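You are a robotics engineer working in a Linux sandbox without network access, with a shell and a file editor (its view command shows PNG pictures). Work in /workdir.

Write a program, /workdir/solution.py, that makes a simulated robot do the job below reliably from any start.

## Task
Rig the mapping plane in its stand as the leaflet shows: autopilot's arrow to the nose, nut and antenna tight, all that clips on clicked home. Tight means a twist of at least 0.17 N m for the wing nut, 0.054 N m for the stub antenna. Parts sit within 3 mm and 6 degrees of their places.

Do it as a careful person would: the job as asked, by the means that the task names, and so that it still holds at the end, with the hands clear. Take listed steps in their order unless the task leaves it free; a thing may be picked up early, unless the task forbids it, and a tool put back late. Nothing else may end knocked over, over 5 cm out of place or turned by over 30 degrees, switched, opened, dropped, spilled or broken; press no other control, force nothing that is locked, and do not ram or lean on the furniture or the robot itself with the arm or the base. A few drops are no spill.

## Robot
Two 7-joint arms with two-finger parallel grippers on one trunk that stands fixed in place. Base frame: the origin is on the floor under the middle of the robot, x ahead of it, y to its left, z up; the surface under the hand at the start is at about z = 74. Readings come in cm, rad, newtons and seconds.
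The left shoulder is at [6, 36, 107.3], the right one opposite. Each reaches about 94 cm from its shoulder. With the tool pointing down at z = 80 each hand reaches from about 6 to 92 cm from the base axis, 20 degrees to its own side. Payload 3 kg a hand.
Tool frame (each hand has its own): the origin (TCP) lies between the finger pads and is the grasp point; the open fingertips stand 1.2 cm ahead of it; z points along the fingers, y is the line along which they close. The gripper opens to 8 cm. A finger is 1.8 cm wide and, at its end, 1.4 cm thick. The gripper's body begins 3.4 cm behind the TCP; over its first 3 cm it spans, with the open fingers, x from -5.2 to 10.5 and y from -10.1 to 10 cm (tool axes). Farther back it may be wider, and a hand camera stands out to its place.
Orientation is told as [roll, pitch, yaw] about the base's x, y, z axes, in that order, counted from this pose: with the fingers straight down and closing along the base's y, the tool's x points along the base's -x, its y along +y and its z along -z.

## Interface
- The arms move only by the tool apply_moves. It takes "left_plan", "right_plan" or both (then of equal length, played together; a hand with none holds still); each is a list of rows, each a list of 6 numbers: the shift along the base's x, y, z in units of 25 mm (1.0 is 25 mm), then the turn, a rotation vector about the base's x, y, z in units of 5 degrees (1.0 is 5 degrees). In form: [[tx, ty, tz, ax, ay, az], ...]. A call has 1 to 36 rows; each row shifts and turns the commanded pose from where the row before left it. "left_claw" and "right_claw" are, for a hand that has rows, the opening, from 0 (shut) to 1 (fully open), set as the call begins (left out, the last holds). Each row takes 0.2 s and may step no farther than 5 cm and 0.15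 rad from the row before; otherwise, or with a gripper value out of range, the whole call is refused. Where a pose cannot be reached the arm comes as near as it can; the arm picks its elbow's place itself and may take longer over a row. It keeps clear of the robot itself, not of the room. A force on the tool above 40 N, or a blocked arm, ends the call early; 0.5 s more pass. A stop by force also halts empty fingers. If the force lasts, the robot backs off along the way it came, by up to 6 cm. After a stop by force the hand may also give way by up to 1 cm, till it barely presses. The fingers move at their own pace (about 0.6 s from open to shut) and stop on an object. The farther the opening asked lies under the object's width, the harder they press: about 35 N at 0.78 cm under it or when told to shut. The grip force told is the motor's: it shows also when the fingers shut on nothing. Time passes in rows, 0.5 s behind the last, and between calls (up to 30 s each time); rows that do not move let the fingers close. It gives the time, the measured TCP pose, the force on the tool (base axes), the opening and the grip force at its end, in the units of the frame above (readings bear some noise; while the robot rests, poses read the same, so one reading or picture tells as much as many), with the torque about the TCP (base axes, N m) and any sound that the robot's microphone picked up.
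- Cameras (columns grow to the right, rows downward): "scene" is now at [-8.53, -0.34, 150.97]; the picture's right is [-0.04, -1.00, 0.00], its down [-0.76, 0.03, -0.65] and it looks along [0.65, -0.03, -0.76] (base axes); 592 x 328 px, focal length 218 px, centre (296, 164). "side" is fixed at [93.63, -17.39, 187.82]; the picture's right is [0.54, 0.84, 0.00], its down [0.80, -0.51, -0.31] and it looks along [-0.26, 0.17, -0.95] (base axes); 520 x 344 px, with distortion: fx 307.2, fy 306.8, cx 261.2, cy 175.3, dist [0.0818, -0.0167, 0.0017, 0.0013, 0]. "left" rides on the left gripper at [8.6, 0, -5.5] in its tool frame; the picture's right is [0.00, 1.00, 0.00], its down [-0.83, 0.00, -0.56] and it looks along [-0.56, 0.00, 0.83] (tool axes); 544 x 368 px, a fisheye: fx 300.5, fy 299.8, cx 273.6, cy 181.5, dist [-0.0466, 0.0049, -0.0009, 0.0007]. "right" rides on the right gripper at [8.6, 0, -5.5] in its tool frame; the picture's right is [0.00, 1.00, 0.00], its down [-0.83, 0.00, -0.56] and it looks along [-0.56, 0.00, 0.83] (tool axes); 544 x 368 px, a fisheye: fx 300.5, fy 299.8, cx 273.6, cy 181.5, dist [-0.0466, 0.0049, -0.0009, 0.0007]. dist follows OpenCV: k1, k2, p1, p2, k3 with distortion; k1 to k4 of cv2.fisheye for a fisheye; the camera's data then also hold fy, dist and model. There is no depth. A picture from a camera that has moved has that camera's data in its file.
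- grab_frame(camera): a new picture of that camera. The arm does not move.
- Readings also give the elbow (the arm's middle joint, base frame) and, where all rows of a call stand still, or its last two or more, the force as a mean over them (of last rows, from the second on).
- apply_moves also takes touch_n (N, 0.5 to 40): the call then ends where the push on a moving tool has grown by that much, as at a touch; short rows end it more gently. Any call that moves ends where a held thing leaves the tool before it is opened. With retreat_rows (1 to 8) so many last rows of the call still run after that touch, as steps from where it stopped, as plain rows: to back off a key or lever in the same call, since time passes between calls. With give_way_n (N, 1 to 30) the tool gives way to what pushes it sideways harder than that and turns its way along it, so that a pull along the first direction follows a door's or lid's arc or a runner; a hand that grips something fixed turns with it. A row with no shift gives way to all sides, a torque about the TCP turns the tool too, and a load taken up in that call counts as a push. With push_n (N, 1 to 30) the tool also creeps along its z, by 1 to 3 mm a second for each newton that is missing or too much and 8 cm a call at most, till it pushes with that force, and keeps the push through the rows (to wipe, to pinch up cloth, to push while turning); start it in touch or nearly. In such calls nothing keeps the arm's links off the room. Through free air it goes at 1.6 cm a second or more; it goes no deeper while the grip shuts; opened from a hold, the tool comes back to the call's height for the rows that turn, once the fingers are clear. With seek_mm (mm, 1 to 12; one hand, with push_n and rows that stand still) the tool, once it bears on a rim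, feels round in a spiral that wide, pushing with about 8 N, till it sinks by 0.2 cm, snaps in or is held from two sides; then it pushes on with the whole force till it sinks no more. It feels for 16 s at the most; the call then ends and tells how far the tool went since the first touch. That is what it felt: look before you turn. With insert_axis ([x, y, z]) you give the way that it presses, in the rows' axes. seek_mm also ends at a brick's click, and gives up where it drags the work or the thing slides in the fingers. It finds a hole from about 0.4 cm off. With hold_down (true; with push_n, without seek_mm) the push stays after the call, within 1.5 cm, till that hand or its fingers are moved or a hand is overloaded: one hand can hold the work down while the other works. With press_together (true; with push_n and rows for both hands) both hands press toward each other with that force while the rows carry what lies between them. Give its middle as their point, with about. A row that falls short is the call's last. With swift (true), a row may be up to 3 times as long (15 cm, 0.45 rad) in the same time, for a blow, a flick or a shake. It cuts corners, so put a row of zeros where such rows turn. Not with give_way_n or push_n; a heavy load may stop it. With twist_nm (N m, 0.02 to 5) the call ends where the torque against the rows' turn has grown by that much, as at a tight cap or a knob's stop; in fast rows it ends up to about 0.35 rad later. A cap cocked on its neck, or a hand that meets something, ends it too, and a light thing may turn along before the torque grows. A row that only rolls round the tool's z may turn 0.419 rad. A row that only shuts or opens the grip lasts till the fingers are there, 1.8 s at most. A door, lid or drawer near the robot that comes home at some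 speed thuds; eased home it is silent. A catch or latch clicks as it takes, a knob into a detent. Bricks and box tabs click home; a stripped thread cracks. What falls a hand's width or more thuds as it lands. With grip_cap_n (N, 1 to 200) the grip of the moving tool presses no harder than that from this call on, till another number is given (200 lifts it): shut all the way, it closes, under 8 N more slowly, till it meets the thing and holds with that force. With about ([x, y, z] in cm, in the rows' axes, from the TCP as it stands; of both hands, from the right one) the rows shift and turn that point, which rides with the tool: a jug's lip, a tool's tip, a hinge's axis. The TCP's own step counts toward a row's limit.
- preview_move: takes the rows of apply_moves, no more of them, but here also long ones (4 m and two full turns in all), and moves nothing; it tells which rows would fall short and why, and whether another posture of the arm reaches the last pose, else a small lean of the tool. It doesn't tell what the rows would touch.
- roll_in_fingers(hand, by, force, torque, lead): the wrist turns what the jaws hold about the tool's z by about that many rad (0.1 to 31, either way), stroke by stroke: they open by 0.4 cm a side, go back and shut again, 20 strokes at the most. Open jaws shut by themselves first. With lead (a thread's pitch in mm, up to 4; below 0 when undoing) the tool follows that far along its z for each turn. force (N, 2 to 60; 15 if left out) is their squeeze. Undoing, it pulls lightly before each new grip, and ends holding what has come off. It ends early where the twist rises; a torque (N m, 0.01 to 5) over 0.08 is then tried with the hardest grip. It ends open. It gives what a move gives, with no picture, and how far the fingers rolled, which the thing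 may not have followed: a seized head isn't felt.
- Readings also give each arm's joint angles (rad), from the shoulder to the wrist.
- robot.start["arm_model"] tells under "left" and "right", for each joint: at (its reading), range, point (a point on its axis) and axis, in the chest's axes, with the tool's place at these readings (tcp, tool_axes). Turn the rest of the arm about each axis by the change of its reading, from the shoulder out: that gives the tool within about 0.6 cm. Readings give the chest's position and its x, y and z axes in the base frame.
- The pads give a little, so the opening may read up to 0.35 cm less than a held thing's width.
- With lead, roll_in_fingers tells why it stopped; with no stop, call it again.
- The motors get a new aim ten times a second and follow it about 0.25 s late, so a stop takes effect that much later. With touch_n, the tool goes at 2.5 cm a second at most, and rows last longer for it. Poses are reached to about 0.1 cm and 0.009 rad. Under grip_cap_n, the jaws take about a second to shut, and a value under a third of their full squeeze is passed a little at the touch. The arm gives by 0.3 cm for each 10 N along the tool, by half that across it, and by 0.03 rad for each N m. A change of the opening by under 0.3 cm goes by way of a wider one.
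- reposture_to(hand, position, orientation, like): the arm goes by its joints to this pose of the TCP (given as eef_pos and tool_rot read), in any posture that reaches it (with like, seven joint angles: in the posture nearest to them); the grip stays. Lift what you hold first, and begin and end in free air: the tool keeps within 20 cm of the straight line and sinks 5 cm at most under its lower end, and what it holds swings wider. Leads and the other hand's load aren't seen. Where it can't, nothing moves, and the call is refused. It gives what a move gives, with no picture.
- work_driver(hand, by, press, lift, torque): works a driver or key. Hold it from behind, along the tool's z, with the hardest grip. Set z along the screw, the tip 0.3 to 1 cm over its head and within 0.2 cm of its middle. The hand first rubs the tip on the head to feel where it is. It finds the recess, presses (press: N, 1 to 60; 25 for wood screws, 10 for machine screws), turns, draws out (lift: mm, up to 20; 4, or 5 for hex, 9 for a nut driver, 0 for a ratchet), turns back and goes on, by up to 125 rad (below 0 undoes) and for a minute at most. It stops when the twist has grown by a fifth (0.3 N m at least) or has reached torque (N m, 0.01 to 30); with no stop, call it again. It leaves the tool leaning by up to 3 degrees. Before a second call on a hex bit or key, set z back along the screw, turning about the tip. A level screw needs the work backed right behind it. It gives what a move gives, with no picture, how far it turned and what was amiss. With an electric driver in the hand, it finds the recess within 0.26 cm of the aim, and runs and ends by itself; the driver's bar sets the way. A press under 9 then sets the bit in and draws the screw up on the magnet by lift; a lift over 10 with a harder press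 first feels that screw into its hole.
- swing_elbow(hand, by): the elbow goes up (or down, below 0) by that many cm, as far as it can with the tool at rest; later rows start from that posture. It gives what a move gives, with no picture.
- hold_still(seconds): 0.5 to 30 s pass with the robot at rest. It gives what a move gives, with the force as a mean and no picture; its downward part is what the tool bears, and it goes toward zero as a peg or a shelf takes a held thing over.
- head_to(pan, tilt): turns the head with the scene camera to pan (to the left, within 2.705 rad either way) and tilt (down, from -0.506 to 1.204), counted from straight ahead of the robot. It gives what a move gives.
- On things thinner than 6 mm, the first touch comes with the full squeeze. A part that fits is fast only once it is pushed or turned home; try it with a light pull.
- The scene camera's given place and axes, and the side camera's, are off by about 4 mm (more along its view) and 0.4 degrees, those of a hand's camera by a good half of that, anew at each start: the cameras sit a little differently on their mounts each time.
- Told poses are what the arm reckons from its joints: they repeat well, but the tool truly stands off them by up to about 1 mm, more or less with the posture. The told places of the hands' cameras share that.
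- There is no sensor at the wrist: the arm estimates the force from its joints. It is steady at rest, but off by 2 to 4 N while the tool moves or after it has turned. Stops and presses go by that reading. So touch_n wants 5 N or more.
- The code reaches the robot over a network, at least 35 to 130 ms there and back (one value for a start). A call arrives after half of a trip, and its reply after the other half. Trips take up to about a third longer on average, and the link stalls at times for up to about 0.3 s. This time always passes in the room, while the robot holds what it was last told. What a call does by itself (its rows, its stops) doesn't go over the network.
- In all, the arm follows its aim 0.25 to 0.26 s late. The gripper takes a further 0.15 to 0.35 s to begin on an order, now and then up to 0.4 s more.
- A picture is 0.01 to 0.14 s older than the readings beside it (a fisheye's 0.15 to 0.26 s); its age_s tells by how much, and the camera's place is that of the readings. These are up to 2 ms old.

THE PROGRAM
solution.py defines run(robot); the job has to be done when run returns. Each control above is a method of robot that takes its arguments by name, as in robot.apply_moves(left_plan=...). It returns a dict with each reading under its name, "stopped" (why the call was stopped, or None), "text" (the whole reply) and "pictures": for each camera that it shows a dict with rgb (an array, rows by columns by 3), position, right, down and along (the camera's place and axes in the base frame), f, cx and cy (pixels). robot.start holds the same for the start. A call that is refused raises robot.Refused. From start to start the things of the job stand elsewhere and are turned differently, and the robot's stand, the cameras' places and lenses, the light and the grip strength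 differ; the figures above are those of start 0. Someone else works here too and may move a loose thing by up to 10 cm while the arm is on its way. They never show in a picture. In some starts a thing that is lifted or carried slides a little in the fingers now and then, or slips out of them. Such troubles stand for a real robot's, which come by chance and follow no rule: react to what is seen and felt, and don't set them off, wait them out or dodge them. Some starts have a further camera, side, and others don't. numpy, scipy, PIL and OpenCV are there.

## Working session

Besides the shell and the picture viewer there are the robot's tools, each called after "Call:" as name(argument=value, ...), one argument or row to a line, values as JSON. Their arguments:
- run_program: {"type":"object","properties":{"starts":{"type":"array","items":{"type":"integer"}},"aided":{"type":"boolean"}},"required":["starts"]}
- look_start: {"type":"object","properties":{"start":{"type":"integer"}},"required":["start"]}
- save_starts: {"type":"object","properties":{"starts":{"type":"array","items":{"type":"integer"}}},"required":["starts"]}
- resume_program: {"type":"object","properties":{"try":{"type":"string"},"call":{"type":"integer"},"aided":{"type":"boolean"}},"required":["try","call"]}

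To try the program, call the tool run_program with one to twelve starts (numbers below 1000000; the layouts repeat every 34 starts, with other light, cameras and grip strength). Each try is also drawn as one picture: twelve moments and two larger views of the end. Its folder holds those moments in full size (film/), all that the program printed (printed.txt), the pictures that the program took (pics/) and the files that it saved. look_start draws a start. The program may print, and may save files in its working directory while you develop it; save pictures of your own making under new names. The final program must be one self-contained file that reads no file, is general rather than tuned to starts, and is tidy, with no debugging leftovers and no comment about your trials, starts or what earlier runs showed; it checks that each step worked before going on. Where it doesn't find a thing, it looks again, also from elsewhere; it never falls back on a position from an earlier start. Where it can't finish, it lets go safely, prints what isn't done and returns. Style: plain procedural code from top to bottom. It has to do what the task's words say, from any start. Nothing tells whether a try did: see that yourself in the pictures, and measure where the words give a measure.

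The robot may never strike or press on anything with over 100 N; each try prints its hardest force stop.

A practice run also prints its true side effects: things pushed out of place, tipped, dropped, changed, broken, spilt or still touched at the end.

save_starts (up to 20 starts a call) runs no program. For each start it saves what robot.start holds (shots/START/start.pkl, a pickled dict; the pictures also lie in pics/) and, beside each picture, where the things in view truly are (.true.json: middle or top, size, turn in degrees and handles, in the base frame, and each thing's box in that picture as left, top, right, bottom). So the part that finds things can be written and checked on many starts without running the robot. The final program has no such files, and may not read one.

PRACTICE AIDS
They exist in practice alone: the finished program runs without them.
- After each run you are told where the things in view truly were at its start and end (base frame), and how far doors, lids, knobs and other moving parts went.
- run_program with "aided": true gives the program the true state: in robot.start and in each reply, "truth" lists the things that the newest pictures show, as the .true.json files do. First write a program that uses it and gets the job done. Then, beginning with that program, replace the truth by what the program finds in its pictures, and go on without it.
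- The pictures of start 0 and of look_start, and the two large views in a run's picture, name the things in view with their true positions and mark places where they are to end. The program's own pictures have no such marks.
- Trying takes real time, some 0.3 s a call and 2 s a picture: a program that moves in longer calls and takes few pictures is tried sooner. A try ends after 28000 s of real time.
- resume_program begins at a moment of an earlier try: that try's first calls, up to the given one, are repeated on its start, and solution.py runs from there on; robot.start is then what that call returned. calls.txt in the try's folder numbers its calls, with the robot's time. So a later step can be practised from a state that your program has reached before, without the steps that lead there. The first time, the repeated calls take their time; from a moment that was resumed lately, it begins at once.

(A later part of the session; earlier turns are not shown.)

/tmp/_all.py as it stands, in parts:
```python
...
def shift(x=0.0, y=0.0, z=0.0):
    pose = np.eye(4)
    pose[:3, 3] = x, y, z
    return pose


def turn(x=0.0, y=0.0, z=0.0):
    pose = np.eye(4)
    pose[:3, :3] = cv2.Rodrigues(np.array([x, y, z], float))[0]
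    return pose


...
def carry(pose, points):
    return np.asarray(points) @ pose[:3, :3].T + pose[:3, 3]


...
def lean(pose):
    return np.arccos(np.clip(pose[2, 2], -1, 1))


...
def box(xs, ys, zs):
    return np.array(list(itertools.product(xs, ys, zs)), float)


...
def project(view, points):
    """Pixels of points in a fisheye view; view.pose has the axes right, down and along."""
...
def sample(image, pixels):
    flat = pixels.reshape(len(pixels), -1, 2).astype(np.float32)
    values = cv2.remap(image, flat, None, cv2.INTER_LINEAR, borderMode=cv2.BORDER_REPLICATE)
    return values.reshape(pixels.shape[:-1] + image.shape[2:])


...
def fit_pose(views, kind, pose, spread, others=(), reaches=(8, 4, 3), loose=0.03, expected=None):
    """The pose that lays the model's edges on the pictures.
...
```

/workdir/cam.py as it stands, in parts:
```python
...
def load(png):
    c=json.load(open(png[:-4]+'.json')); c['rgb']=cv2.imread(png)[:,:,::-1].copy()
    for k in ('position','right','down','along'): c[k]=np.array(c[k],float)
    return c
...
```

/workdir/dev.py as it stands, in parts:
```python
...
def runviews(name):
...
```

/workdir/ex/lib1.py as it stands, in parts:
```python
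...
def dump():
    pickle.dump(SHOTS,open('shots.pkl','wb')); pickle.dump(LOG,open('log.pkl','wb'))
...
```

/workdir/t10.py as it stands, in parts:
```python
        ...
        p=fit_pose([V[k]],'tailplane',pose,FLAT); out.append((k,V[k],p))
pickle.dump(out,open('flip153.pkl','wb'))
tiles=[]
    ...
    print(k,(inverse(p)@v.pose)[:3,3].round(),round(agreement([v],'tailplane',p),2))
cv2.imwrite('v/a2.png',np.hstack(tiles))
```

Call:
run_program(
  starts=[0,7,34,35,36,39],
)

```text
start 0: the program ran to its end; ended at 169 s after 85 calls; force stops 0; side effects: none; picture: runs/027_start0/film.png
truly, at the start (base frame, cm): plane battery middle [50.7, 21.3, 75.7], turned -116.0 degrees; mapping camera middle [47.4, 30.6, 75.7], turned -39.0 degrees; autopilot middle [38.3, 31.4, 75.6], turned 179.0 degrees; red-banded wing middle [55.5, -41.6, 75.9], turned -162.0 degrees; wing servo middle [63.1, 43.6, 75.4], turned 111.0 degrees; green-banded wing middle [71.9, 51.0, 76.2], turned -1.0 degrees; wing servo middle [70.4, 32.7, 75.4], turned -147.0 degrees; wing clamp middle [81.4, 44.6, 74.4], turned -145.0 degrees; tailplane middle [87.2, -25.7, 74.4], turned 38.0 degrees; bay hatch middle [72.7, 22.3, 75.6], turned -95.0 degrees; gps puck middle [42.0, 36.6, 74.7], turned 3.0 degrees; wing nut middle [77.0, 30.2, 74.8], turned -60.0 degrees; tail fin middle [52.3, -2.6, 78.1], turned -97.0 degrees; stub antenna middle [52.4, 1.3, 77.0], turned 23.0 degrees; motor pod middle [40.0, -2.9, 75.7], turned 35.0 degrees; motor pod middle [45.7, -18.6, 75.7], turned -140.0 degrees
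truly, at the end (base frame, cm): plane battery middle [50.7, 21.3, 75.7], turned -116.0 degrees; mapping camera middle [47.4, 30.6, 75.7], turned -39.0 degrees; autopilot middle [38.3, 31.4, 75.6], turned 179.0 degrees; red-banded wing middle [55.5, -41.6, 75.9], turned -162.0 degrees; wing servo middle [63.1, 43.6, 75.4], turned 111.0 degrees; green-banded wing middle [74.0, 61.9, 75.1], turned -31.0 degrees; wing servo middle [70.4, 32.7, 75.4], turned -147.0 degrees; wing clamp middle [77.5, 46.2, 74.4], turned 30.0 degrees; tailplane middle [101.6, -18.6, 74.4], turned 55.0 degrees; bay hatch middle [72.7, 22.3, 75.6], turned -95.0 degrees; gps puck middle [42.0, 36.6, 74.7], turned 3.0 degrees; wing nut middle [77.0, 30.2, 74.8], turned -60.0 degrees; tail fin middle [52.3, -2.6, 78.1], turned -97.0 degrees; stub antenna middle [52.4, 1.3, 77.0], turned 23.0 degrees; motor pod middle [40.0, -2.9, 75.7], turned 35.0 degrees; motor pod middle [45.7, -18.6, 75.7], turned -140.0 degrees
The plane is rigged.

start 7: the program ran to its end; ended at 163 s after 88 calls; force stops 0; side effects: none; picture: runs/027_start7/film.png
truly, at the start (base frame, cm): plane battery middle [47.9, 8.4, 75.7], turned -165.0 degrees; mapping camera middle [71.5, 5.7, 75.7], turned 76.0 degrees; autopilot middle [55.4, 14.8, 75.6], turned 164.0 degrees; red-banded wing middle [65.0, -50.6, 76.7], turned 141.0 degrees; wing servo middle [76.3, 6.4, 75.4], turned 92.0 degrees; green-banded wing middle [57.6, 36.1, 76.6], turned -106.0 degrees; wing servo middle [49.9, -13.2, 75.4], turned -106.0 degrees; wing clamp middle [76.4, 16.4, 74.4], turned 128.0 degrees; tailplane middle [89.0, -33.5, 74.4], turned 29.0 degrees; bay hatch middle [90.8, 31.3, 75.6], turned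 133.0 degrees; wing nut middle [57.0, 5.2, 74.7], turned 3.0 degrees; tail fin middle [78.0, -14.0, 78.1], turned -27.0 degrees; stub antenna middle [47.5, -31.4, 77.0], turned -19.0 degrees; motor pod middle [59.9, -19.3, 75.7], turned -103.0 degrees; motor pod middle [44.5, -21.8, 75.7], turned 105.0 degrees; winglet middle [72.7, -21.2, 76.7], turned -114.0 degrees
truly, at the end (base frame, cm): plane battery middle [47.9, 8.4, 75.7], turned -165.0 degrees; mapping camera middle [71.5, 5.7, 75.7], turned 76.0 degrees; autopilot middle [55.4, 14.8, 75.6], turned 164.0 degrees; red-banded wing middle [65.0, -50.6, 76.7], turned 141.0 degrees; wing servo middle [76.3, 6.4, 75.4], turned 92.0 degrees; green-banded wing middle [57.6, 36.1, 76.6], turned -106.0 degrees; wing servo middle [49.9, -13.2, 75.4], turned -106.0 degrees; wing clamp middle [80.0, 38.8, 74.4], turned 0.0 degrees; tailplane middle [92.9, -32.5, 74.4], turned 40.0 degrees; bay hatch middle [90.8, 31.3, 75.6], turned 133.0 degrees; gps puck middle [60.3, 41.4, 74.7], turned -54.0 degrees; wing nut middle [57.0, 5.2, 74.7], turned 3.0 degrees; tail fin middle [78.0, -14.0, 78.1], turned -27.0 degrees; stub antenna middle [47.5, -31.4, 77.0], turned -19.0 degrees; motor pod middle [59.9, -19.3, 75.7], turned -103.0 degrees; motor pod middle [44.5, -21.8, 75.7], turned 105.0 degrees
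The plane is rigged.

start 34: the program ran to its end; ended at 155 s after 78 calls; force stops 0; side effects: none; picture: runs/027_start34/film.png
truly, at the start (base frame, cm): plane battery middle [50.7, 21.4, 75.7], turned -116.0 degrees; mapping camera middle [47.4, 30.7, 75.7], turned -39.0 degrees; autopilot middle [38.3, 31.4, 75.6], turned 179.0 degrees; red-banded wing middle [55.5, -41.6, 75.9], turned -161.0 degrees; wing servo middle [63.1, 43.6, 75.4], turned 111.0 degrees; green-banded wing middle [71.9, 51.0, 76.2], turned -1.0 degrees; wing servo middle [70.4, 32.8, 75.4], turned -147.0 degrees; wing clamp middle [81.4, 44.7, 74.4], turned -145.0 degrees; tailplane middle [87.2, -25.7, 74.4], turned 38.0 degrees; bay hatch middle [72.7, 22.4, 75.6], turned -95.0 degrees; gps puck middle [41.9, 36.6, 74.7], turned 3.0 degrees; wing nut middle [77.0, 30.3, 74.8], turned -60.0 degrees; tail fin middle [52.3, -2.6, 78.1], turned -97.0 degrees; stub antenna middle [52.4, 1.4, 77.0], turned 23.0 degrees; motor pod middle [40.0, -2.9, 75.7], turned 35.0 degrees; motor pod middle [45.7, -18.5, 75.7], turned -140.0 degrees
truly, at the end (base frame, cm): plane battery middle [50.7, 21.4, 75.7], turned -116.0 degrees; mapping camera middle [47.4, 30.7, 75.7], turned -39.0 degrees; autopilot middle [38.3, 31.4, 75.6], turned 179.0 degrees; red-banded wing middle [55.5, -41.6, 75.9], turned -161.0 degrees; wing servo middle [63.1, 43.6, 75.4], turned 111.0 degrees; green-banded wing middle [74.1, 62.1, 75.1], turned -31.0 degrees; wing servo middle [70.4, 32.8, 75.4], turned -147.0 degrees; wing clamp middle [77.4, 46.5, 74.4], turned 30.0 degrees; tailplane middle [92.2, -23.8, 74.4], turned 41.0 degrees; bay hatch middle [72.7, 22.4, 75.6],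 turned -95.0 degrees; gps puck middle [41.9, 36.6, 74.7], turned 3.0 degrees; wing nut middle [77.0, 30.3, 74.8], turned -60.0 degrees; tail fin middle [52.3, -2.6, 78.1], turned -97.0 degrees; stub antenna middle [52.4, 1.4, 77.0], turned 23.0 degrees; motor pod middle [40.0, -2.9, 75.7], turned 35.0 degrees; motor pod middle [45.7, -18.5, 75.7], turned -140.0 degrees
The plane is rigged.

start 35: the program ran to its end; ended at 207 s after 103 calls; force stops 1, the hardest at 40 N; side effects: none; picture: runs/027_start35/film.png
truly, at the start (base frame, cm): plane battery middle [39.5, 27.8, 75.7], turned 30.0 degrees; mapping camera middle [52.4, 20.3, 75.7], turned -76.0 degrees; autopilot middle [44.2, 6.8, 75.6], turned 10.0 degrees; red-banded wing middle [61.4, -56.2, 76.3], turned -123.0 degrees; wing servo middle [69.4, 10.6, 75.4], turned 124.0 degrees; green-banded wing middle [79.6, 41.1, 76.1], turned -169.0 degrees; wing servo middle [49.5, 29.8, 75.4], turned -97.0 degrees; wing clamp middle [79.3, 11.5, 74.4], turned 171.0 degrees; tailplane middle [78.3, -30.8, 74.4], turned -86.0 degrees; bay hatch middle [69.1, 21.8, 75.6], turned 15.0 degrees; gps puck middle [48.6, 12.6, 74.7], turned -85.0 degrees; wing nut middle [69.8, 5.0, 74.7], turned 76.0 degrees; tail fin middle [61.1, -34.9, 78.1], turned -78.0 degrees; stub antenna middle [65.4, -14.3, 77.0], turned -149.0 degrees; motor pod middle [40.5, -16.3, 75.7], turned 54.0 degrees; motor pod middle [42.0, -35.3, 75.7], turned -86.0 degrees
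truly, at the end (base frame, cm): plane battery middle [39.5, 27.8, 75.7], turned 30.0 degrees; mapping camera middle [52.4, 20.3, 75.7], turned -76.0 degrees; autopilot middle [44.2, 6.8, 75.6], turned 10.0 degrees; red-banded wing middle [61.4, -56.2, 76.3], turned -123.0 degrees; wing servo middle [69.4, 10.6, 75.4], turned 124.0 degrees; green-banded wing middle [79.6, 41.1, 76.1], turned -169.0 degrees; wing servo middle [49.5, 29.8, 75.4], turned -97.0 degrees; wing clamp middle [82.1, 22.9, 74.4], turned 0.0 degrees; tailplane middle [77.7, -27.5, 74.4], turned -90.0 degrees; bay hatch middle [69.1, 21.8, 75.6], turned 15.0 degrees; gps puck middle [48.6, 12.6, 74.7], turned -85.0 degrees; wing nut middle [69.8, 5.0, 74.7], turned 76.0 degrees; tail fin middle [61.1, -34.9, 78.1], turned -78.0 degrees; stub antenna middle [65.4, -14.3, 77.0], turned -149.0 degrees; motor pod middle [40.5, -16.3, 75.7], turned 54.0 degrees; motor pod middle [42.0, -35.3, 75.7], turned -86.0 degrees
The plane is rigged.

start 36: the program ran to its end; ended at 168 s after 77 calls; force stops 0; side effects: none; picture: runs/027_start36/film.png
truly, at the start (base frame, cm): plane battery middle [57.9, 14.0, 75.7], turned 76.0 degrees; mapping camera middle [54.5, 6.6, 75.7], turned 131.0 degrees; autopilot middle [42.3, 29.2, 75.6], turned -15.0 degrees; red-banded wing middle [53.1, -49.4, 76.3], turned 17.0 degrees; wing servo middle [70.8, -11.8, 75.4], turned 129.0 degrees; green-banded wing middle [82.2, 34.0, 76.2], turned 168.0 degrees; wing servo middle [57.8, 44.1, 75.4], turned -16.0 degrees; wing clamp middle [84.5, 14.0, 74.4], turned 0.0 degrees; tailplane middle [83.7, -40.3, 74.4], turned 81.0 degrees; bay hatch middle [70.9, 11.9, 75.6], turned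 -176.0 degrees; gps puck middle [57.3, 25.3, 74.7], turned 139.0 degrees; wing nut middle [77.6, 32.8, 74.8], turned 50.0 degrees; tail fin middle [84.7, -11.4, 78.1], turned 89.0 degrees; stub antenna middle [62.4, -24.1, 77.0], turned 135.0 degrees; motor pod middle [50.0, -16.6, 75.7], turned 12.0 degrees; motor pod middle [48.3, -31.5, 75.7], turned -90.0 degrees
truly, at the end (base frame, cm): plane battery middle [57.9, 14.0, 75.7], turned 76.0 degrees; mapping camera middle [54.5, 6.6, 75.7], turned 131.0 degrees; autopilot middle [42.3, 29.2, 75.6], turned -15.0 degrees; red-banded wing middle [53.1, -49.4, 76.3], turned 17.0 degrees; wing servo middle [70.8, -11.8, 75.4], turned 129.0 degrees; green-banded wing middle [82.2, 34.0, 76.2], turned 168.0 degrees; wing servo middle [57.8, 44.1, 75.4], turned -16.0 degrees; wing clamp middle [80.0, 51.7, 74.4], turned -149.0 degrees; tailplane middle [87.6, -20.8, 74.4], turned 85.0 degrees; bay hatch middle [70.9, 11.9, 75.6], turned -176.0 degrees; gps puck middle [57.3, 25.3, 74.7], turned 139.0 degrees; tail fin middle [84.4, -10.4, 78.1], turned 121.0 degrees; stub antenna middle [62.4, -24.1, 77.0], turned 135.0 degrees; motor pod middle [50.0, -16.6, 75.7], turned 12.0 degrees; motor pod middle [48.3, -31.5, 75.7], turned -90.0 degrees; winglet middle [75.4, -20.0, 76.7], turned -90.0 degrees
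The plane is rigged.

start 39: the program ran to its end; ended at 194 s after 94 calls; force stops 0; side effects: none; picture: runs/027_start39/film.png
truly, at the start (base frame, cm): plane battery middle [39.9, 30.3, 75.7], turned -53.0 degrees; mapping camera middle [34.0, 14.8, 75.7], turned -151.0 degrees; autopilot middle [36.4, 23.0, 75.6], turned 178.0 degrees; red-banded wing middle [45.1, -38.6, 76.0], turned -17.0 degrees; wing servo middle [54.9, 17.2, 75.4], turned 11.0 degrees; green-banded wing middle [42.2, 58.8, 76.0], turned -46.0 degrees; wing servo middle [55.0, 26.6, 75.4], turned -94.0 degrees; wing clamp middle [64.3, 17.2, 74.4], turned -146.0 degrees; tailplane middle [65.6, -29.8, 74.4], turned 81.0 degrees; bay hatch middle [64.8, 43.5, 75.6], turned -99.0 degrees; gps puck middle [42.4, 16.3, 74.7], turned -137.0 degrees; wing nut middle [42.5, 40.1, 74.7], turned 26.0 degrees; tail fin middle [81.0, -19.0, 78.1], turned -152.0 degrees; stub antenna middle [61.3, -3.0, 77.0], turned 8.0 degrees; motor pod middle [30.1, -8.2, 75.7], turned -116.0 degrees; motor pod middle [45.1, -17.6, 75.7], turned 131.0 degrees
truly, at the end (base frame, cm): plane battery middle [39.9, 30.3, 75.7], turned -53.0 degrees; mapping camera middle [34.0, 14.8, 75.7], turned -151.0 degrees; autopilot middle [36.4, 23.0, 75.6], turned 178.0 degrees; red-banded wing middle [45.1, -38.6, 76.0], turned -17.0 degrees; wing servo middle [54.9, 17.2, 75.4], turned 11.0 degrees; green-banded wing middle [42.2, 58.8, 76.0], turned -46.0 degrees; wing servo middle [55.0, 26.6, 75.4], turned -94.0 degrees; wing clamp middle [70.1, 54.6, 74.4], turned 0.0 degrees; tailplane middle [64.0, -52.8, 74.4], turned 105.0 degrees; bay hatch middle [64.8, 43.5, 75.6],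 turned -99.0 degrees; gps puck middle [42.4, 16.3, 74.7], turned -137.0 degrees; wing nut middle [42.5, 40.1, 74.7], turned 26.0 degrees; tail fin middle [81.0, -19.0, 78.1], turned -152.0 degrees; stub antenna middle [61.3, -3.0, 77.0], turned 8.0 degrees; motor pod middle [30.1, -8.2, 75.7], turned -116.0 degrees; motor pod middle [45.1, -17.6, 75.7], turned 131.0 degrees
The plane is rigged.
```

```bash
cd /workdir; for s in 0 35; do echo == $s; grep -v 'refit\|  view' runs/027_start$s/log.txt | awk '/pick (clamp|tailplane)/{p=1} p' | cut -c1-190 | head -70; done
```

```text
== 0
pick clamp left cost 6.24 [2.10 0.00 1.02] w 5.40  tilt 30.00 to [78.42 44.74 77.75] lean 179.81 80.21
  #37 60s l 19 claw=0.85 [79.88 46.61 87.56] F [4.7 0.6 1.9] w 6.79 G0
joints off [-0.39 0.06 0.49 0.04 -0.48 -0.12 0.24]
  #38 61s l reposture_to [80.01 46.55 87.61] F [5.2 -0.9 2.0] w 6.79 G0
  #40 63s l 6 [80.10 46.44 78.15] F [4.8 -0.3 1.8] w 6.79 G0
  #42 65s l 6 touch_n=10 [80.07 46.46 75.64] F [-1.1 2.5 -0.1] w 6.79 G0
  #43 67s l 2 claw=0.0 [80.09 46.47 75.64] F [-1.4 0.4 -1.0] w 5.33 G35
  #44 68s l 3 [80.05 46.45 78.65] F [-0.3 0.8 0.5] w 5.33 G35
  #45 75s l 29 [77.77 45.78 89.82] F [-3.4 6.6 -3.2] w 5.33 G34
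in hand clamp wide [-0.04 -0.00 0.00] [-0.08 0.16 -0.03] 0.42 tight [-0.01 -0.00 -0.02] [-0.04 0.20 0.01] 0.40
set down share 0 leaning 80.21 unsure True
  #47 76s l 3 [77.77 45.78 83.81] F [-1.2 5.6 -3.2] w 5.33 G35
  #48 78s l 9 touch_n=8 [77.80 45.79 80.46] F [-3.7 -0.2 1.9] w 5.33 G35
  #49 81s l 10 touch_n=6 [77.81 45.79 79.78] F [2.8 -0.8 -2.2] w 5.33 G35 | row 9 (left): touch
  #50 82s l 2 grip_cap_n=3 claw=0.0 [77.81 45.79 79.78] F [3.3 -0.5 -2.5] w 5.38 G6
  #51 90s l 35 [75.68 49.35 75.54] F [1.7 -0.7 -4.1] w 5.38 G4
  #52 91s l 2 grip_cap_n=200 claw=0.77 [75.68 49.35 75.54] F [1.6 -0.5 -4.2] w 6.09 G0
  #53 93s l 5 [75.72 49.39 82.52] F [1.9 -0.9 -3.6] w 6.09 G0
  #55 100s l 36 claw=1.0 [77.00 47.75 94.59] F [3.9 -2.1 -0.1] w 8.00 G0
  #56 102s l 7 [77.20 47.50 95.58] F [4.2 -1.1 -0.7] w 8.00 G0
  #58 107s l 19 claw=1.0 [76.53 47.95 95.60] F [2.4 -1.9 -1.6] w 8.00 G0
  #60 112s l 19 claw=1.0 [76.49 47.04 95.56] F [2.0 -2.2 -4.6] w 8.00 G0
at its seat? 0.01 True
looked for clamp 0 (0.89) [77.49 46.20 74.77]
  #62 119s l 34 claw=1.0 [80.13 46.12 86.31] F [3.9 -3.6 -0.3] w 8.00 G0
  #64 123s l 16 claw=1.0 [77.58 48.62 86.28] F [3.5 -1.9 -0.4] w 8.00 G0
  #66 127s l 16 claw=1.0 [75.09 46.14 86.35] F [2.5 -2.4 -0.5] w 8.00 G0
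  #68 131s l 16 claw=1.0 [77.60 43.62 86.32] F [-0.7 -2.9 -3.0] w 8.00 G0
joints off [0.40 0.09 -0.53 -0.03 0.48 0.06 -0.25]
  #69 133s l reposture_to [77.43 43.71 86.51] F [-0.3 -3.4 -5.5] w 8.00 G0
examined clamp 0.93 [77.51 46.19 74.44] up [0.00 0.00 1.00] ((0.93 0) (0.93 0) (0.92 180) (0.91 180) (0.23 180) (0.20 180) (0.17 0) (0.17 0))
  #71 136s l 9 claw=1.0 [77.46 53.04 78.70] F [0.4 -3.5 -6.3] w 8.00 G0
CLOSE clamp under 29 [0.01 -0.08 11.70]
  #73 142s l 27 [36.93 50.14 111.90] F [3.4 -3.0 -2.7] w 8.00 G0
  #74 148s r 20 claw=1.0 [80.43 -25.63 78.55] F [1.5 -0.3 -2.1] w 7.96 G0
CLOSE tailplane top 30 [0.08 -0.14 11.62]
pick tailplane right cost 5.75 [0.80 -7.10 1.00] w 3.50  tilt 30.00 to [84.62 -37.02 82.67] lean 179.51 80.21
  #76 154s r 24 claw=0.61 [80.95 -29.53 87.65] F [-0.4 0.3 2.1] w 4.86 G0
  #78 156s r 6 [81.12 -29.44 78.16] F [1.3 0.0 0.4] w 4.86 G0
  #80 158s r 6 touch_n=10 [81.12 -29.49 75.74] F [-0.5 0.4 0.5] w 4.86 G0
  #81 160s r 2 claw=0.0 [81.11 -29.44 75.74] F [-0.1 0.5 0.3] w 0.00 G25
TROUBLE n.goal)
    ~~~~~~~^^^^^^^^
  File "solution.py", line 1901, in pick_up
    take_hold(part, plan)
    ~~~~~~~~~^^^^^^^^^^^^
  File "solution.py", line 1895, in take_hold
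    raise Trouble(f"the fingers did not close on the {part.kind}")
<run_path>.Trouble: the fingers did not close on the tailplane

  #82 161s r 2 grip_cap_n=200 claw=0.07 [81.11 -29.44 75.74] F [-0.2 0.6 0.1] w 0.60 G0
  #83 163s r 8 [81.10 -29.49 90.01] F [-1.4 -0.9 -0.6] w 0.60 G0
  #84 167s r 17 [37.11 -50.02 111.99] F [-0.9 0.3 -0.7] w 0.60 G0
joints off [0.57 -0.08 -0.46 -0.02 -0.34 0.06 0.32]
  #85 169s r reposture_to [36.98 -49.96 112.00] F [-1.8 -0.3 -0.3] w 0.60 G0
==== end cpu 15 real 186
== 35
pick clamp left cost -2.93 [0.00 0.00 1.02] w 5.40  tilt 0.24 to [82.00 24.00 75.00] lean 179.44 180.00
  #37 76s l 11 claw=0.85 [74.92 6.86 87.29] F [0.4 0.7 0.8] w 6.79 G0
  #39 78s l 6 [74.88 6.76 77.79] F [0.8 -0.9 -0.4] w 6.79 G0
  #41 80s l 6 touch_n=10 [74.92 6.86 75.28] F [-0.1 1.4 0.7] w 6.79 G0
  #42 81s l 2 claw=0.0 [74.92 6.82 75.26] F [-0.2 0.2 -0.4] w 5.36 G44
  #43 82s l 3 [74.93 6.84 78.28] F [-0.2 0.6 0.2] w 5.36 G44
  #44 85s l 11 [81.98 23.98 85.51] F [2.2 0.0 1.2] w 5.36 G44
in hand clamp wide [-0.02 -0.00 -0.06] [0.27 0.10 0.12] 0.88 tight [-0.01 -0.00 -0.06] [0.11 0.15 0.06] 0.87
set down share 1 leaning 0.00 unsure True
  #46 87s l 3 [82.01 24.00 79.34] F [0.3 1.2 1.0] w 5.36 G44
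  #47 89s l 9 touch_n=8 [82.02 24.02 75.93] F [-0.2 -0.7 -1.4] w 5.36 G44
  #48 91s l 10 touch_n=6 [82.02 24.00 75.24] F [0.1 -0.6 0.1] w 5.36 G43 | row 9 (left): touch
  #49 93s l 2 grip_cap_n=200 claw=0.77 [82.02 24.00 75.24] F [0.7 -0.4 0.1] w 6.16 G0
  #50 94s l 5 [82.01 23.98 82.28] F [0.2 -0.1 1.0] w 6.16 G0
  #52 98s l 16 claw=1.0 [84.75 24.20 86.59] F [-0.1 -0.4 0.3] w 7.96 G0
joints off [-0.20 0.06 0.47 -0.04 -0.45 0.06 0.13]
  #53 100s l reposture_to [84.74 24.28 86.55] F [-0.4 -0.8 0.4] w 7.96 G0
  #55 104s l 16 claw=1.0 [81.90 26.71 86.63] F [-1.7 -0.4 0.2] w 7.96 G0
  #57 108s l 16 claw=1.0 [79.34 23.87 86.57] F [-0.9 -1.2 3.0] w 7.96 G0
joints off [0.35 0.08 -0.50 -0.01 0.46 0.06 -0.23]
  #58 109s l reposture_to [79.35 23.80 86.62] F [-1.0 -0.7 2.6] w 7.96 G0
  #60 113s l 16 claw=1.0 [82.22 21.31 86.59] F [-1.9 -0.4 5.1] w 7.96 G0
examined clamp 0.88 [82.07 24.05 74.40] up [0.00 0.00 1.00] ((0.88 0) (0.88 0) (0.87 180) (0.86 180) (0.21 180) (0.19 180) (0.15 0) (0.14 0))
pick clamp left cost 6.66 [-2.10 0.00 1.02] w 5.40  tilt 30.00 to [82.00 20.84 77.75] lean 179.76 80.21
  #62 121s l 28 claw=0.85 [82.41 26.37 87.59] F [-0.4 -1.6 0.8] w 6.76 G0
joints off [-0.28 0.06 0.51 0.02 -0.47 -0.06 0.17]
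  #63 122s l reposture_to [82.42 26.23 87.62] F [0.0 -1.6 0.0] w 6.76 G0
  #65 124s l 6 [82.37 26.19 78.03] F [-0.5 -1.5 -0.9] w 6.76 G0
  #67 126s l 6 touch_n=10 [82.35 26.23 75.52] F [-0.2 0.2 0.4] w 6.76 G0
  #68 128s l 2 claw=0.0 [82.37 26.23 75.49] F [-0.3 -1.3 0.5] w 5.30 G44
  #69 129s l 3 [82.33 26.21 78.43] F [-0.1 -0.5 -1.4] w 5.30 G44
  #70 136s l 31 [82.17 21.98 89.96] F [2.2 -0.7 1.8] w 5.30 G44
in hand clamp wide [-0.02 0.00 -0.01] [-0.03 0.01 -0.06] 0.53 tight [-0.01 0.00 -0.02] [-0.01 0.03 -0.01] 0.52
set down share 0 leaning 80.21 unsure True
  #72 137s l 3 [82.13 21.96 83.99] F [0.1 -2.5 3.6] w 5.30 G44
  #73 139s l 9 touch_n=8 [82.09 21.94 80.61] F [0.2 0.4 -1.7] w 5.30 G44
  #74 142s l 10 touch_n=6 [82.16 21.94 79.74] F [0.5 2.0 2.0] w 5.30 G44 | row 9 (left): touch
  #75 143s l 2 grip_cap_n=3 claw=0.0 [82.16 21.94 79.74] F [0.8 1.7 2.4] w 5.38 G5
  #76 150s l 35 [82.14 26.22 75.57] F [1.5 0.9 1.4] w 5.40 G5
  #77 152s l 2 grip_cap_n=200 claw=0.86 [82.14 26.23 75.56] F [1.6 0.6 1.5] w 6.89 G0
  #78 153s l 5 [82.12 26.24 82.60] F [-0.4 1.9 1.2] w 6.89 G0
  #80 161s l 36 claw=1.0 [84.73 24.20 88.03] F [-0.2 3.3 -3.0] w 8.00 G0
  #81 163s l 4 [84.90 24.18 86.60] F [0.4 4.6 -1.4] w 8.00 G0
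  #83 167s l 16 claw=1.0 [82.03 26.72 86.69] F [0.7 2.7 -1.2] w 8.00 G0
  #85 170s l 16 claw=1.0 [79.55 23.87 86.64] F [-1.6 2.5 1.4] w 8.00 G0
  #87 174s l 16 claw=1.0 [82.45 21.28 86.60] F [-0.9 1.9 4.5] w 8.00 G0
joints off [0.33 0.11 -0.60 -0.04 0.58 0.08 -0.22]
  #88 176s l reposture_to [82.16 21.31 86.59] F [-2.2 3.4 3.4] w 8.00 G0
examined clamp 0.83 [82.16 22.86 74.45] up [0.00 0.00 -1.00] ((0.83 180) (0.83 0) (0.83 0) (0.82 180) (0.28 180) (0.25 180) (0.24 0) (0.24 0))
  #90 180s l 10 claw=1.0 [82.39 27.42 77.49] F [0.2 2.0 1.8] w 8.00 G0
CLOSE clamp under 33 [-0.13 0.02 11.56]
  #92 186s l 27 [37.01 49.96 111.96] F [0.6 1.6 -0.3] w 8.00 G0
  #93 190s r 18 claw=1.0 [75.15 -24.94 78.74] F [2.2 -3.8 -4.2] w 7.97 G0
CLOSE tailplane top 34 [0.36 -0.15 11.95]
pick tailplane right cost 5.22 [0.80 7.10 1.00] w 3.50  tilt 30.00 to [83.38 -56.98 82.67] lean 179.46 80.21
  #95 195s r 13 claw=0.61 [79.73 -37.92 87.57] F [1.6 -3.7 -2.3] w 4.88 G0
  #97 197s r 6 [79.73 -37.93 78.03] F [1.8 -3.0 -3.6] w 4.88 G0
  #99 198s r 6 touch_n=10 [79.73 -37.94 75.55] F [-1.2 1.3 3.9] w 4.89 G0
  #100 200s r 2 claw=0.0 [79.73 -37.98 75.54] F [1.0 0.4 2.4] w 2.47 G0 | row 1 (right): the force on the tool passed its limit at 40 N (the readings are from after the stop); the commanded 
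TROUBLE n.goal)
    ~~~~~~~^^^^^^^^
  File "solution.py", line 1901, in pick_up
    take_hold(part, plan)
    ~~~~~~~~~^^^^^^^^^^^^
  File "solution.py", line 1895, in take_hold
    raise Trouble(f"the fingers did not close on the {part.kind}")
<run_path>.Trouble: the fingers did not close on the tailplane

  #101 201s r 2 grip_cap_n=200 claw=0.38 [79.77 -37.98 75.54] F [1.5 0.9 1.6] w 3.08 G0
  #102 203s r 8 [79.75 -38.05 89.96] F [-0.4 -0.4 1.1] w 3.08 G0
```

```bash
cd /workdir && for s in 7 34 36 39; do echo == $s; grep -v '  view' runs/027_start$s/log.txt | awk '/pick (tailplane)/{p=1} p' | cut -c1-170 | grep -v '^  File\|^    ' | head -9; done; grep -h CLOSE runs/027_start*/log.txt | tr '\n' ';'; cat > t14.py <<'E'
from dev import *
rows=[]; data=[]
for s in (0,7,34,35,36,39):
    V=runviews(f'027_start{s}'); row=[]
    for l in open(f'runs/027_start{s}/log.txt'):
        if l.startswith('CLOSE'):
            _,kind,tag,n=l.split()[:4]; v=V[int(n)]; p=dict(v.things)[kind]
            if lean(p)>2: p=p@shift(z=.8)@turn(x=np.pi)
            p=fit_pose([v],kind,p,[0.3, 0.3, 0.06, 0.004, 0.004, 0.05]); data.append((s,kind,tag,v,p))
            pts=carry(p,box(np.linspace(-3.5,3.5,420),np.linspace(-2.5,2.5,300),[0.8]))
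            im=sample(v.image,project(v,pts.reshape(420,300,3)))[:,:,::-1].astype(float); im=np.clip(im*150/np.median(im),0,255).astype(np.uint8).copy(); cv2.putText(im,f'{s} {tag}',(4,165),0,0.6,(0,255,255),2); row.append(im)
    while len(row)<3: row.append(row[0]*0)
    rows.append(np.vstack(row))
cv2.imwrite('v/a2.png',np.hstack(rows)); pickle.dump(data,open('faces.pkl','wb'))
E
python t14.py
```

```text
== 7
pick tailplane right cost 7.32 [0.80 -7.10 1.00] w 3.50  tilt 30.00 to [54.05 -60.85 82.67] lean 179.53 80.21
  #79 148s r 25 claw=0.61 [82.22 -36.12 87.64] F [-0.8 0.4 -1.1] w 4.90 G0
refit tailplane [-0.06 -0.14 -0.08] [-0.03 0.21 -0.13] 0.96 seen 1.00
  #81 150s r 6 [82.13 -36.28 78.02] F [1.4 -0.1 -1.2] w 4.90 G0
refit tailplane [0.01 0.02 -0.07] [0.04 0.18 -0.06] 0.88 seen 1.00
  #83 152s r 6 touch_n=10 [82.12 -36.24 75.52] F [-2.7 -0.5 2.4] w 4.90 G0
  #84 153s r 2 claw=0.0 [82.08 -36.26 75.51] F [-5.7 1.0 3.7] w 0.00 G22
TROUBLE n.goal)
<run_path>.Trouble: the fingers did not close on the tailplane
== 34
pick tailplane right cost 5.74 [0.80 -7.10 1.00] w 3.50  tilt 30.01 to [84.62 -37.02 82.67] lean 179.37 80.21
  #69 139s r 24 claw=0.61 [80.94 -29.52 87.68] F [-1.0 -0.1 -0.2] w 4.88 G0
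refit tailplane [0.24 -0.05 0.04] [0.16 -0.09 -0.42] 0.97 seen 1.00
  #71 141s r 6 [81.17 -29.56 78.15] F [-3.1 -0.9 -2.0] w 4.88 G0
refit tailplane [-0.06 -0.01 0.03] [0.12 0.09 0.02] 0.91 seen 1.00
  #73 143s r 6 touch_n=10 [81.08 -29.48 75.76] F [0.4 -0.2 2.1] w 4.88 G0
  #74 145s r 2 claw=0.0 [81.14 -29.59 75.69] F [0.9 -0.4 1.5] w 0.00 G28
TROUBLE n.goal)
<run_path>.Trouble: the fingers did not close on the tailplane
== 36
pick tailplane right cost 4.79 [0.80 -7.10 1.00] w 3.50  tilt 36.00 to [84.62 -37.02 82.67] lean 179.71 80.21
  #69 153s r 31 claw=0.61 [81.63 -47.36 87.58] F [1.3 -3.3 0.0] w 4.87 G0
refit tailplane [-0.01 -0.05 -0.00] [0.01 0.00 0.04] 0.98 seen 1.00
  #71 154s r 6 [81.67 -47.49 78.05] F [0.1 -3.6 -0.7] w 4.87 G0
refit tailplane [0.02 -0.02 -0.09] [0.02 0.04 -0.00] 0.95 seen 1.00
  #73 156s r 6 touch_n=10 [81.69 -47.44 75.54] F [-0.7 0.9 3.2] w 4.90 G0
  #74 158s r 2 claw=0.0 [81.69 -47.47 75.54] F [0.6 -1.4 4.1] w 0.00 G32
TROUBLE n.goal)
<run_path>.Trouble: the fingers did not close on the tailplane
== 39
pick tailplane right cost 4.37 [0.80 7.10 1.00] w 3.50  tilt 41.00 to [70.54 -31.02 82.67] lean 179.72 80.21
  #84 175s l 25 [36.90 50.03 111.95] F [-2.1 0.3 -6.2] w 8.00 G0
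joints off [0.48 -0.06 -0.40 -0.01 -0.28 0.05 0.26]
  #85 177s l reposture_to [36.97 49.99 112.02] F [-2.7 0.7 -6.4] w 8.00 G0
  #86 181s r 15 claw=0.61 [65.89 -22.41 87.56] F [-0.6 1.3 -2.6] w 4.90 G0
refit tailplane [0.13 0.06 0.02] [0.00 -0.00 0.14] 0.98 seen 1.00
  #88 183s r 6 [66.02 -22.37 78.10] F [-0.2 0.7 -2.2] w 4.90 G0
refit tailplane [-0.02 -0.01 -0.00] [0.06 -0.00 -0.05] 0.96 seen 1.00
  #90 185s r 6 touch_n=10 [66.05 -22.38 75.57] F [0.1 0.2 2.6] w 4.90 G0
CLOSE clamp top 13 [-0.06 -0.06 11.72];CLOSE clamp under 29 [0.01 -0.08 11.70];CLOSE tailplane top 30 [0.08 -0.14 11.62];CLOSE clamp top 13 [0.09 -0.08 11.62];CLOSE clamp under 26 [-0.08 0.04 11.51];CLOSE tailplane top 27 [0.44 -0.30 11.88];CLOSE clamp top 13 [-0.15 0.00 11.47];CLOSE clamp under 33 [-0.13 0.02 11.56];CLOSE tailplane top 34 [0.36 -0.15 11.95];CLOSE clamp top 13 [0.04 -0.01 11.46];CLOSE clamp under 25 [0.14 0.03 11.64];CLOSE tailplane top 26 [-0.29 -0.11 11.90];CLOSE clamp top 13 [0.07 -0.10 11.48];CLOSE clamp under 33 [0.02 -0.00 11.66];CLOSE tailplane top 34 [0.16 -0.20 11.48];CLOSE clamp top 13 [-0.29 -0.14 11.53];CLOSE clamp under 30 [-0.18 -0.04 11.48];CLOSE tailplane top 31 [-0.96 -0.06 11.16];
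```

View /workdir/v/a2.png

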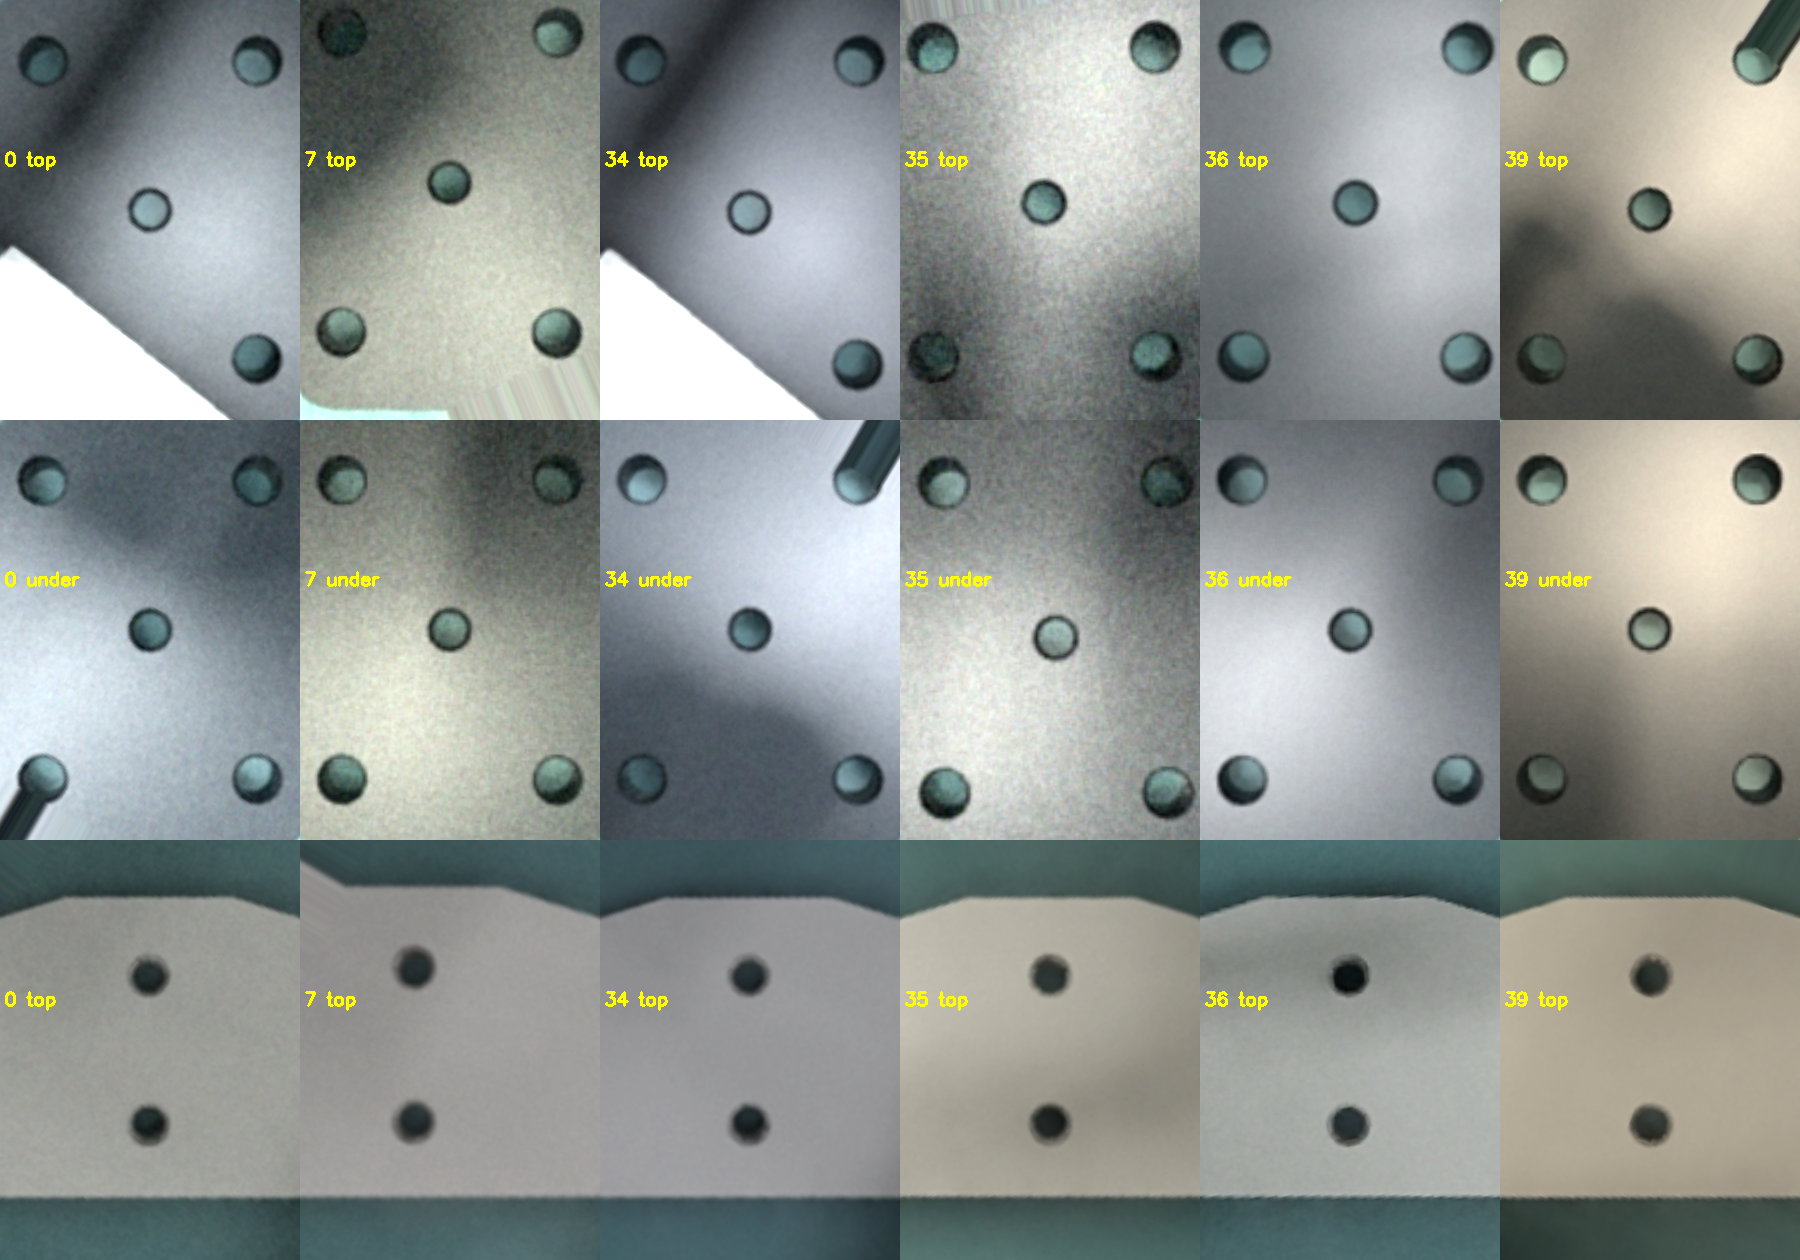

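```bash
cd /workdir && cat > t15.py <<'E'
from dev import *
D=[(s,tag,v,p) for s,kind,tag,v,p in pickle.load(open('faces.pkl','rb')) if kind=='tailplane']
for k,v,p in pickle.load(open('flip153.pkl','rb')):
    if k in (99,100,211,213):
        if lean(p)>2: p=p@shift(z=.8)@turn(x=np.pi)
        D.append((k,'under',v,p))
tiles=[]
for s,tag,v,p in D:
    col=[]
    for x in (-1.25,1.25):
        g=np.linspace(-.9,.9,181); im=sample(v.image,project(v,carry(p,box(g+x,g,[0.8])).reshape(181,181,3))).astype(float)
        R=im[...,0]; bg=np.median(R); w=np.clip(bg*.8-R,0,None); I,J=np.mgrid[:181,:181]; m=w>0; ci,cj=I[m].mean(),J[m].mean(); r=np.hypot(I-ci,J-cj)/100
        prof=np.array([R[abs(r-q)<.012].mean() for q in np.arange(.2,.56,.03)]); o=R[abs(r-.6)<.03].mean()
        print(s,tag,(prof/o).round(2))
        im=np.clip(im[:,:,::-1]*170/bg,0,255).astype(np.uint8).copy(); cv2.putText(im,f'{s} {tag}',(4,16),0,0.6,(0,255,255),2); col.append(im)
    tiles.append(np.vstack(col))
cv2.imwrite('v/a2.png',np.hstack(tiles))
E
python t15.py; cat t7a.log | grep BAD; wc -l t7a.log
```

```text
0 top [0.23 0.29 0.42 0.57 0.71 0.83 0.94 0.99 1.   1.   1.   1.   1.  ]
0 top [0.22 0.28 0.37 0.5  0.65 0.81 0.92 0.98 1.   1.   1.   1.   1.  ]
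7 top [0.27 0.3  0.37 0.49 0.61 0.74 0.87 0.96 0.99 1.   1.   1.   1.  ]
7 top [0.25 0.31 0.4  0.51 0.64 0.76 0.88 0.96 0.99 1.   1.   1.   1.  ]
34 top [0.24 0.3  0.43 0.59 0.72 0.84 0.94 0.99 1.   1.   1.   1.   1.  ]
34 top [0.22 0.28 0.39 0.53 0.67 0.81 0.92 0.99 1.   1.   1.   1.   1.  ]
35 top [0.27 0.3  0.39 0.51 0.65 0.8  0.93 0.99 1.01 1.01 1.   1.   1.  ]
35 top [0.21 0.27 0.39 0.53 0.66 0.79 0.91 0.98 0.99 0.99 0.99 0.99 1.  ]
36 top [0.13 0.19 0.32 0.5  0.66 0.81 0.94 1.   1.   0.99 0.99 1.   1.  ]
36 top [0.24 0.27 0.35 0.47 0.64 0.82 0.95 1.   1.01 1.   1.   1.   1.  ]
39 top [0.26 0.3  0.4  0.53 0.66 0.8  0.93 0.99 1.   1.   1.   1.   1.  ]
39 top [0.28 0.3  0.38 0.5  0.63 0.78 0.92 1.   1.01 1.   1.   1.   1.  ]
99 under [0.2  0.25 0.33 0.44 0.58 0.73 0.85 0.94 0.99 1.   1.   1.   1.  ]
99 under [0.25 0.33 0.44 0.58 0.72 0.84 0.93 0.98 1.   1.   1.   1.   1.  ]
100 under [0.66 0.68 0.71 0.72 0.74 0.76 0.78 0.81 0.84 0.86 0.89 0.91 0.95]
100 under [0.2  0.26 0.39 0.57 0.71 0.83 0.92 0.97 0.98 0.98 0.98 0.99 0.99]
211 under [0.24 0.29 0.38 0.49 0.63 0.77 0.88 0.95 1.   1.01 1.01 1.01 1.  ]
211 under [0.22 0.28 0.38 0.51 0.66 0.79 0.9  0.96 1.   1.01 1.01 1.01 1.  ]
213 under [0.22 0.3  0.43 0.61 0.76 0.87 0.94 0.98 1.   1.   1.   1.   1.  ]
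213 under [0.23 0.31 0.45 0.64 0.81 0.91 0.96 0.98 0.99 0.99 1.   1.   1.  ]
1 x0=71 fin [-0.9  0.   0.4] [ 6. 13.] noway !!FAIL  3s BAD
5 x0=70 tailplane [-0. -0. -1.] [11.  9.] noway !!FAIL  13s BAD
32 t7a.log
```

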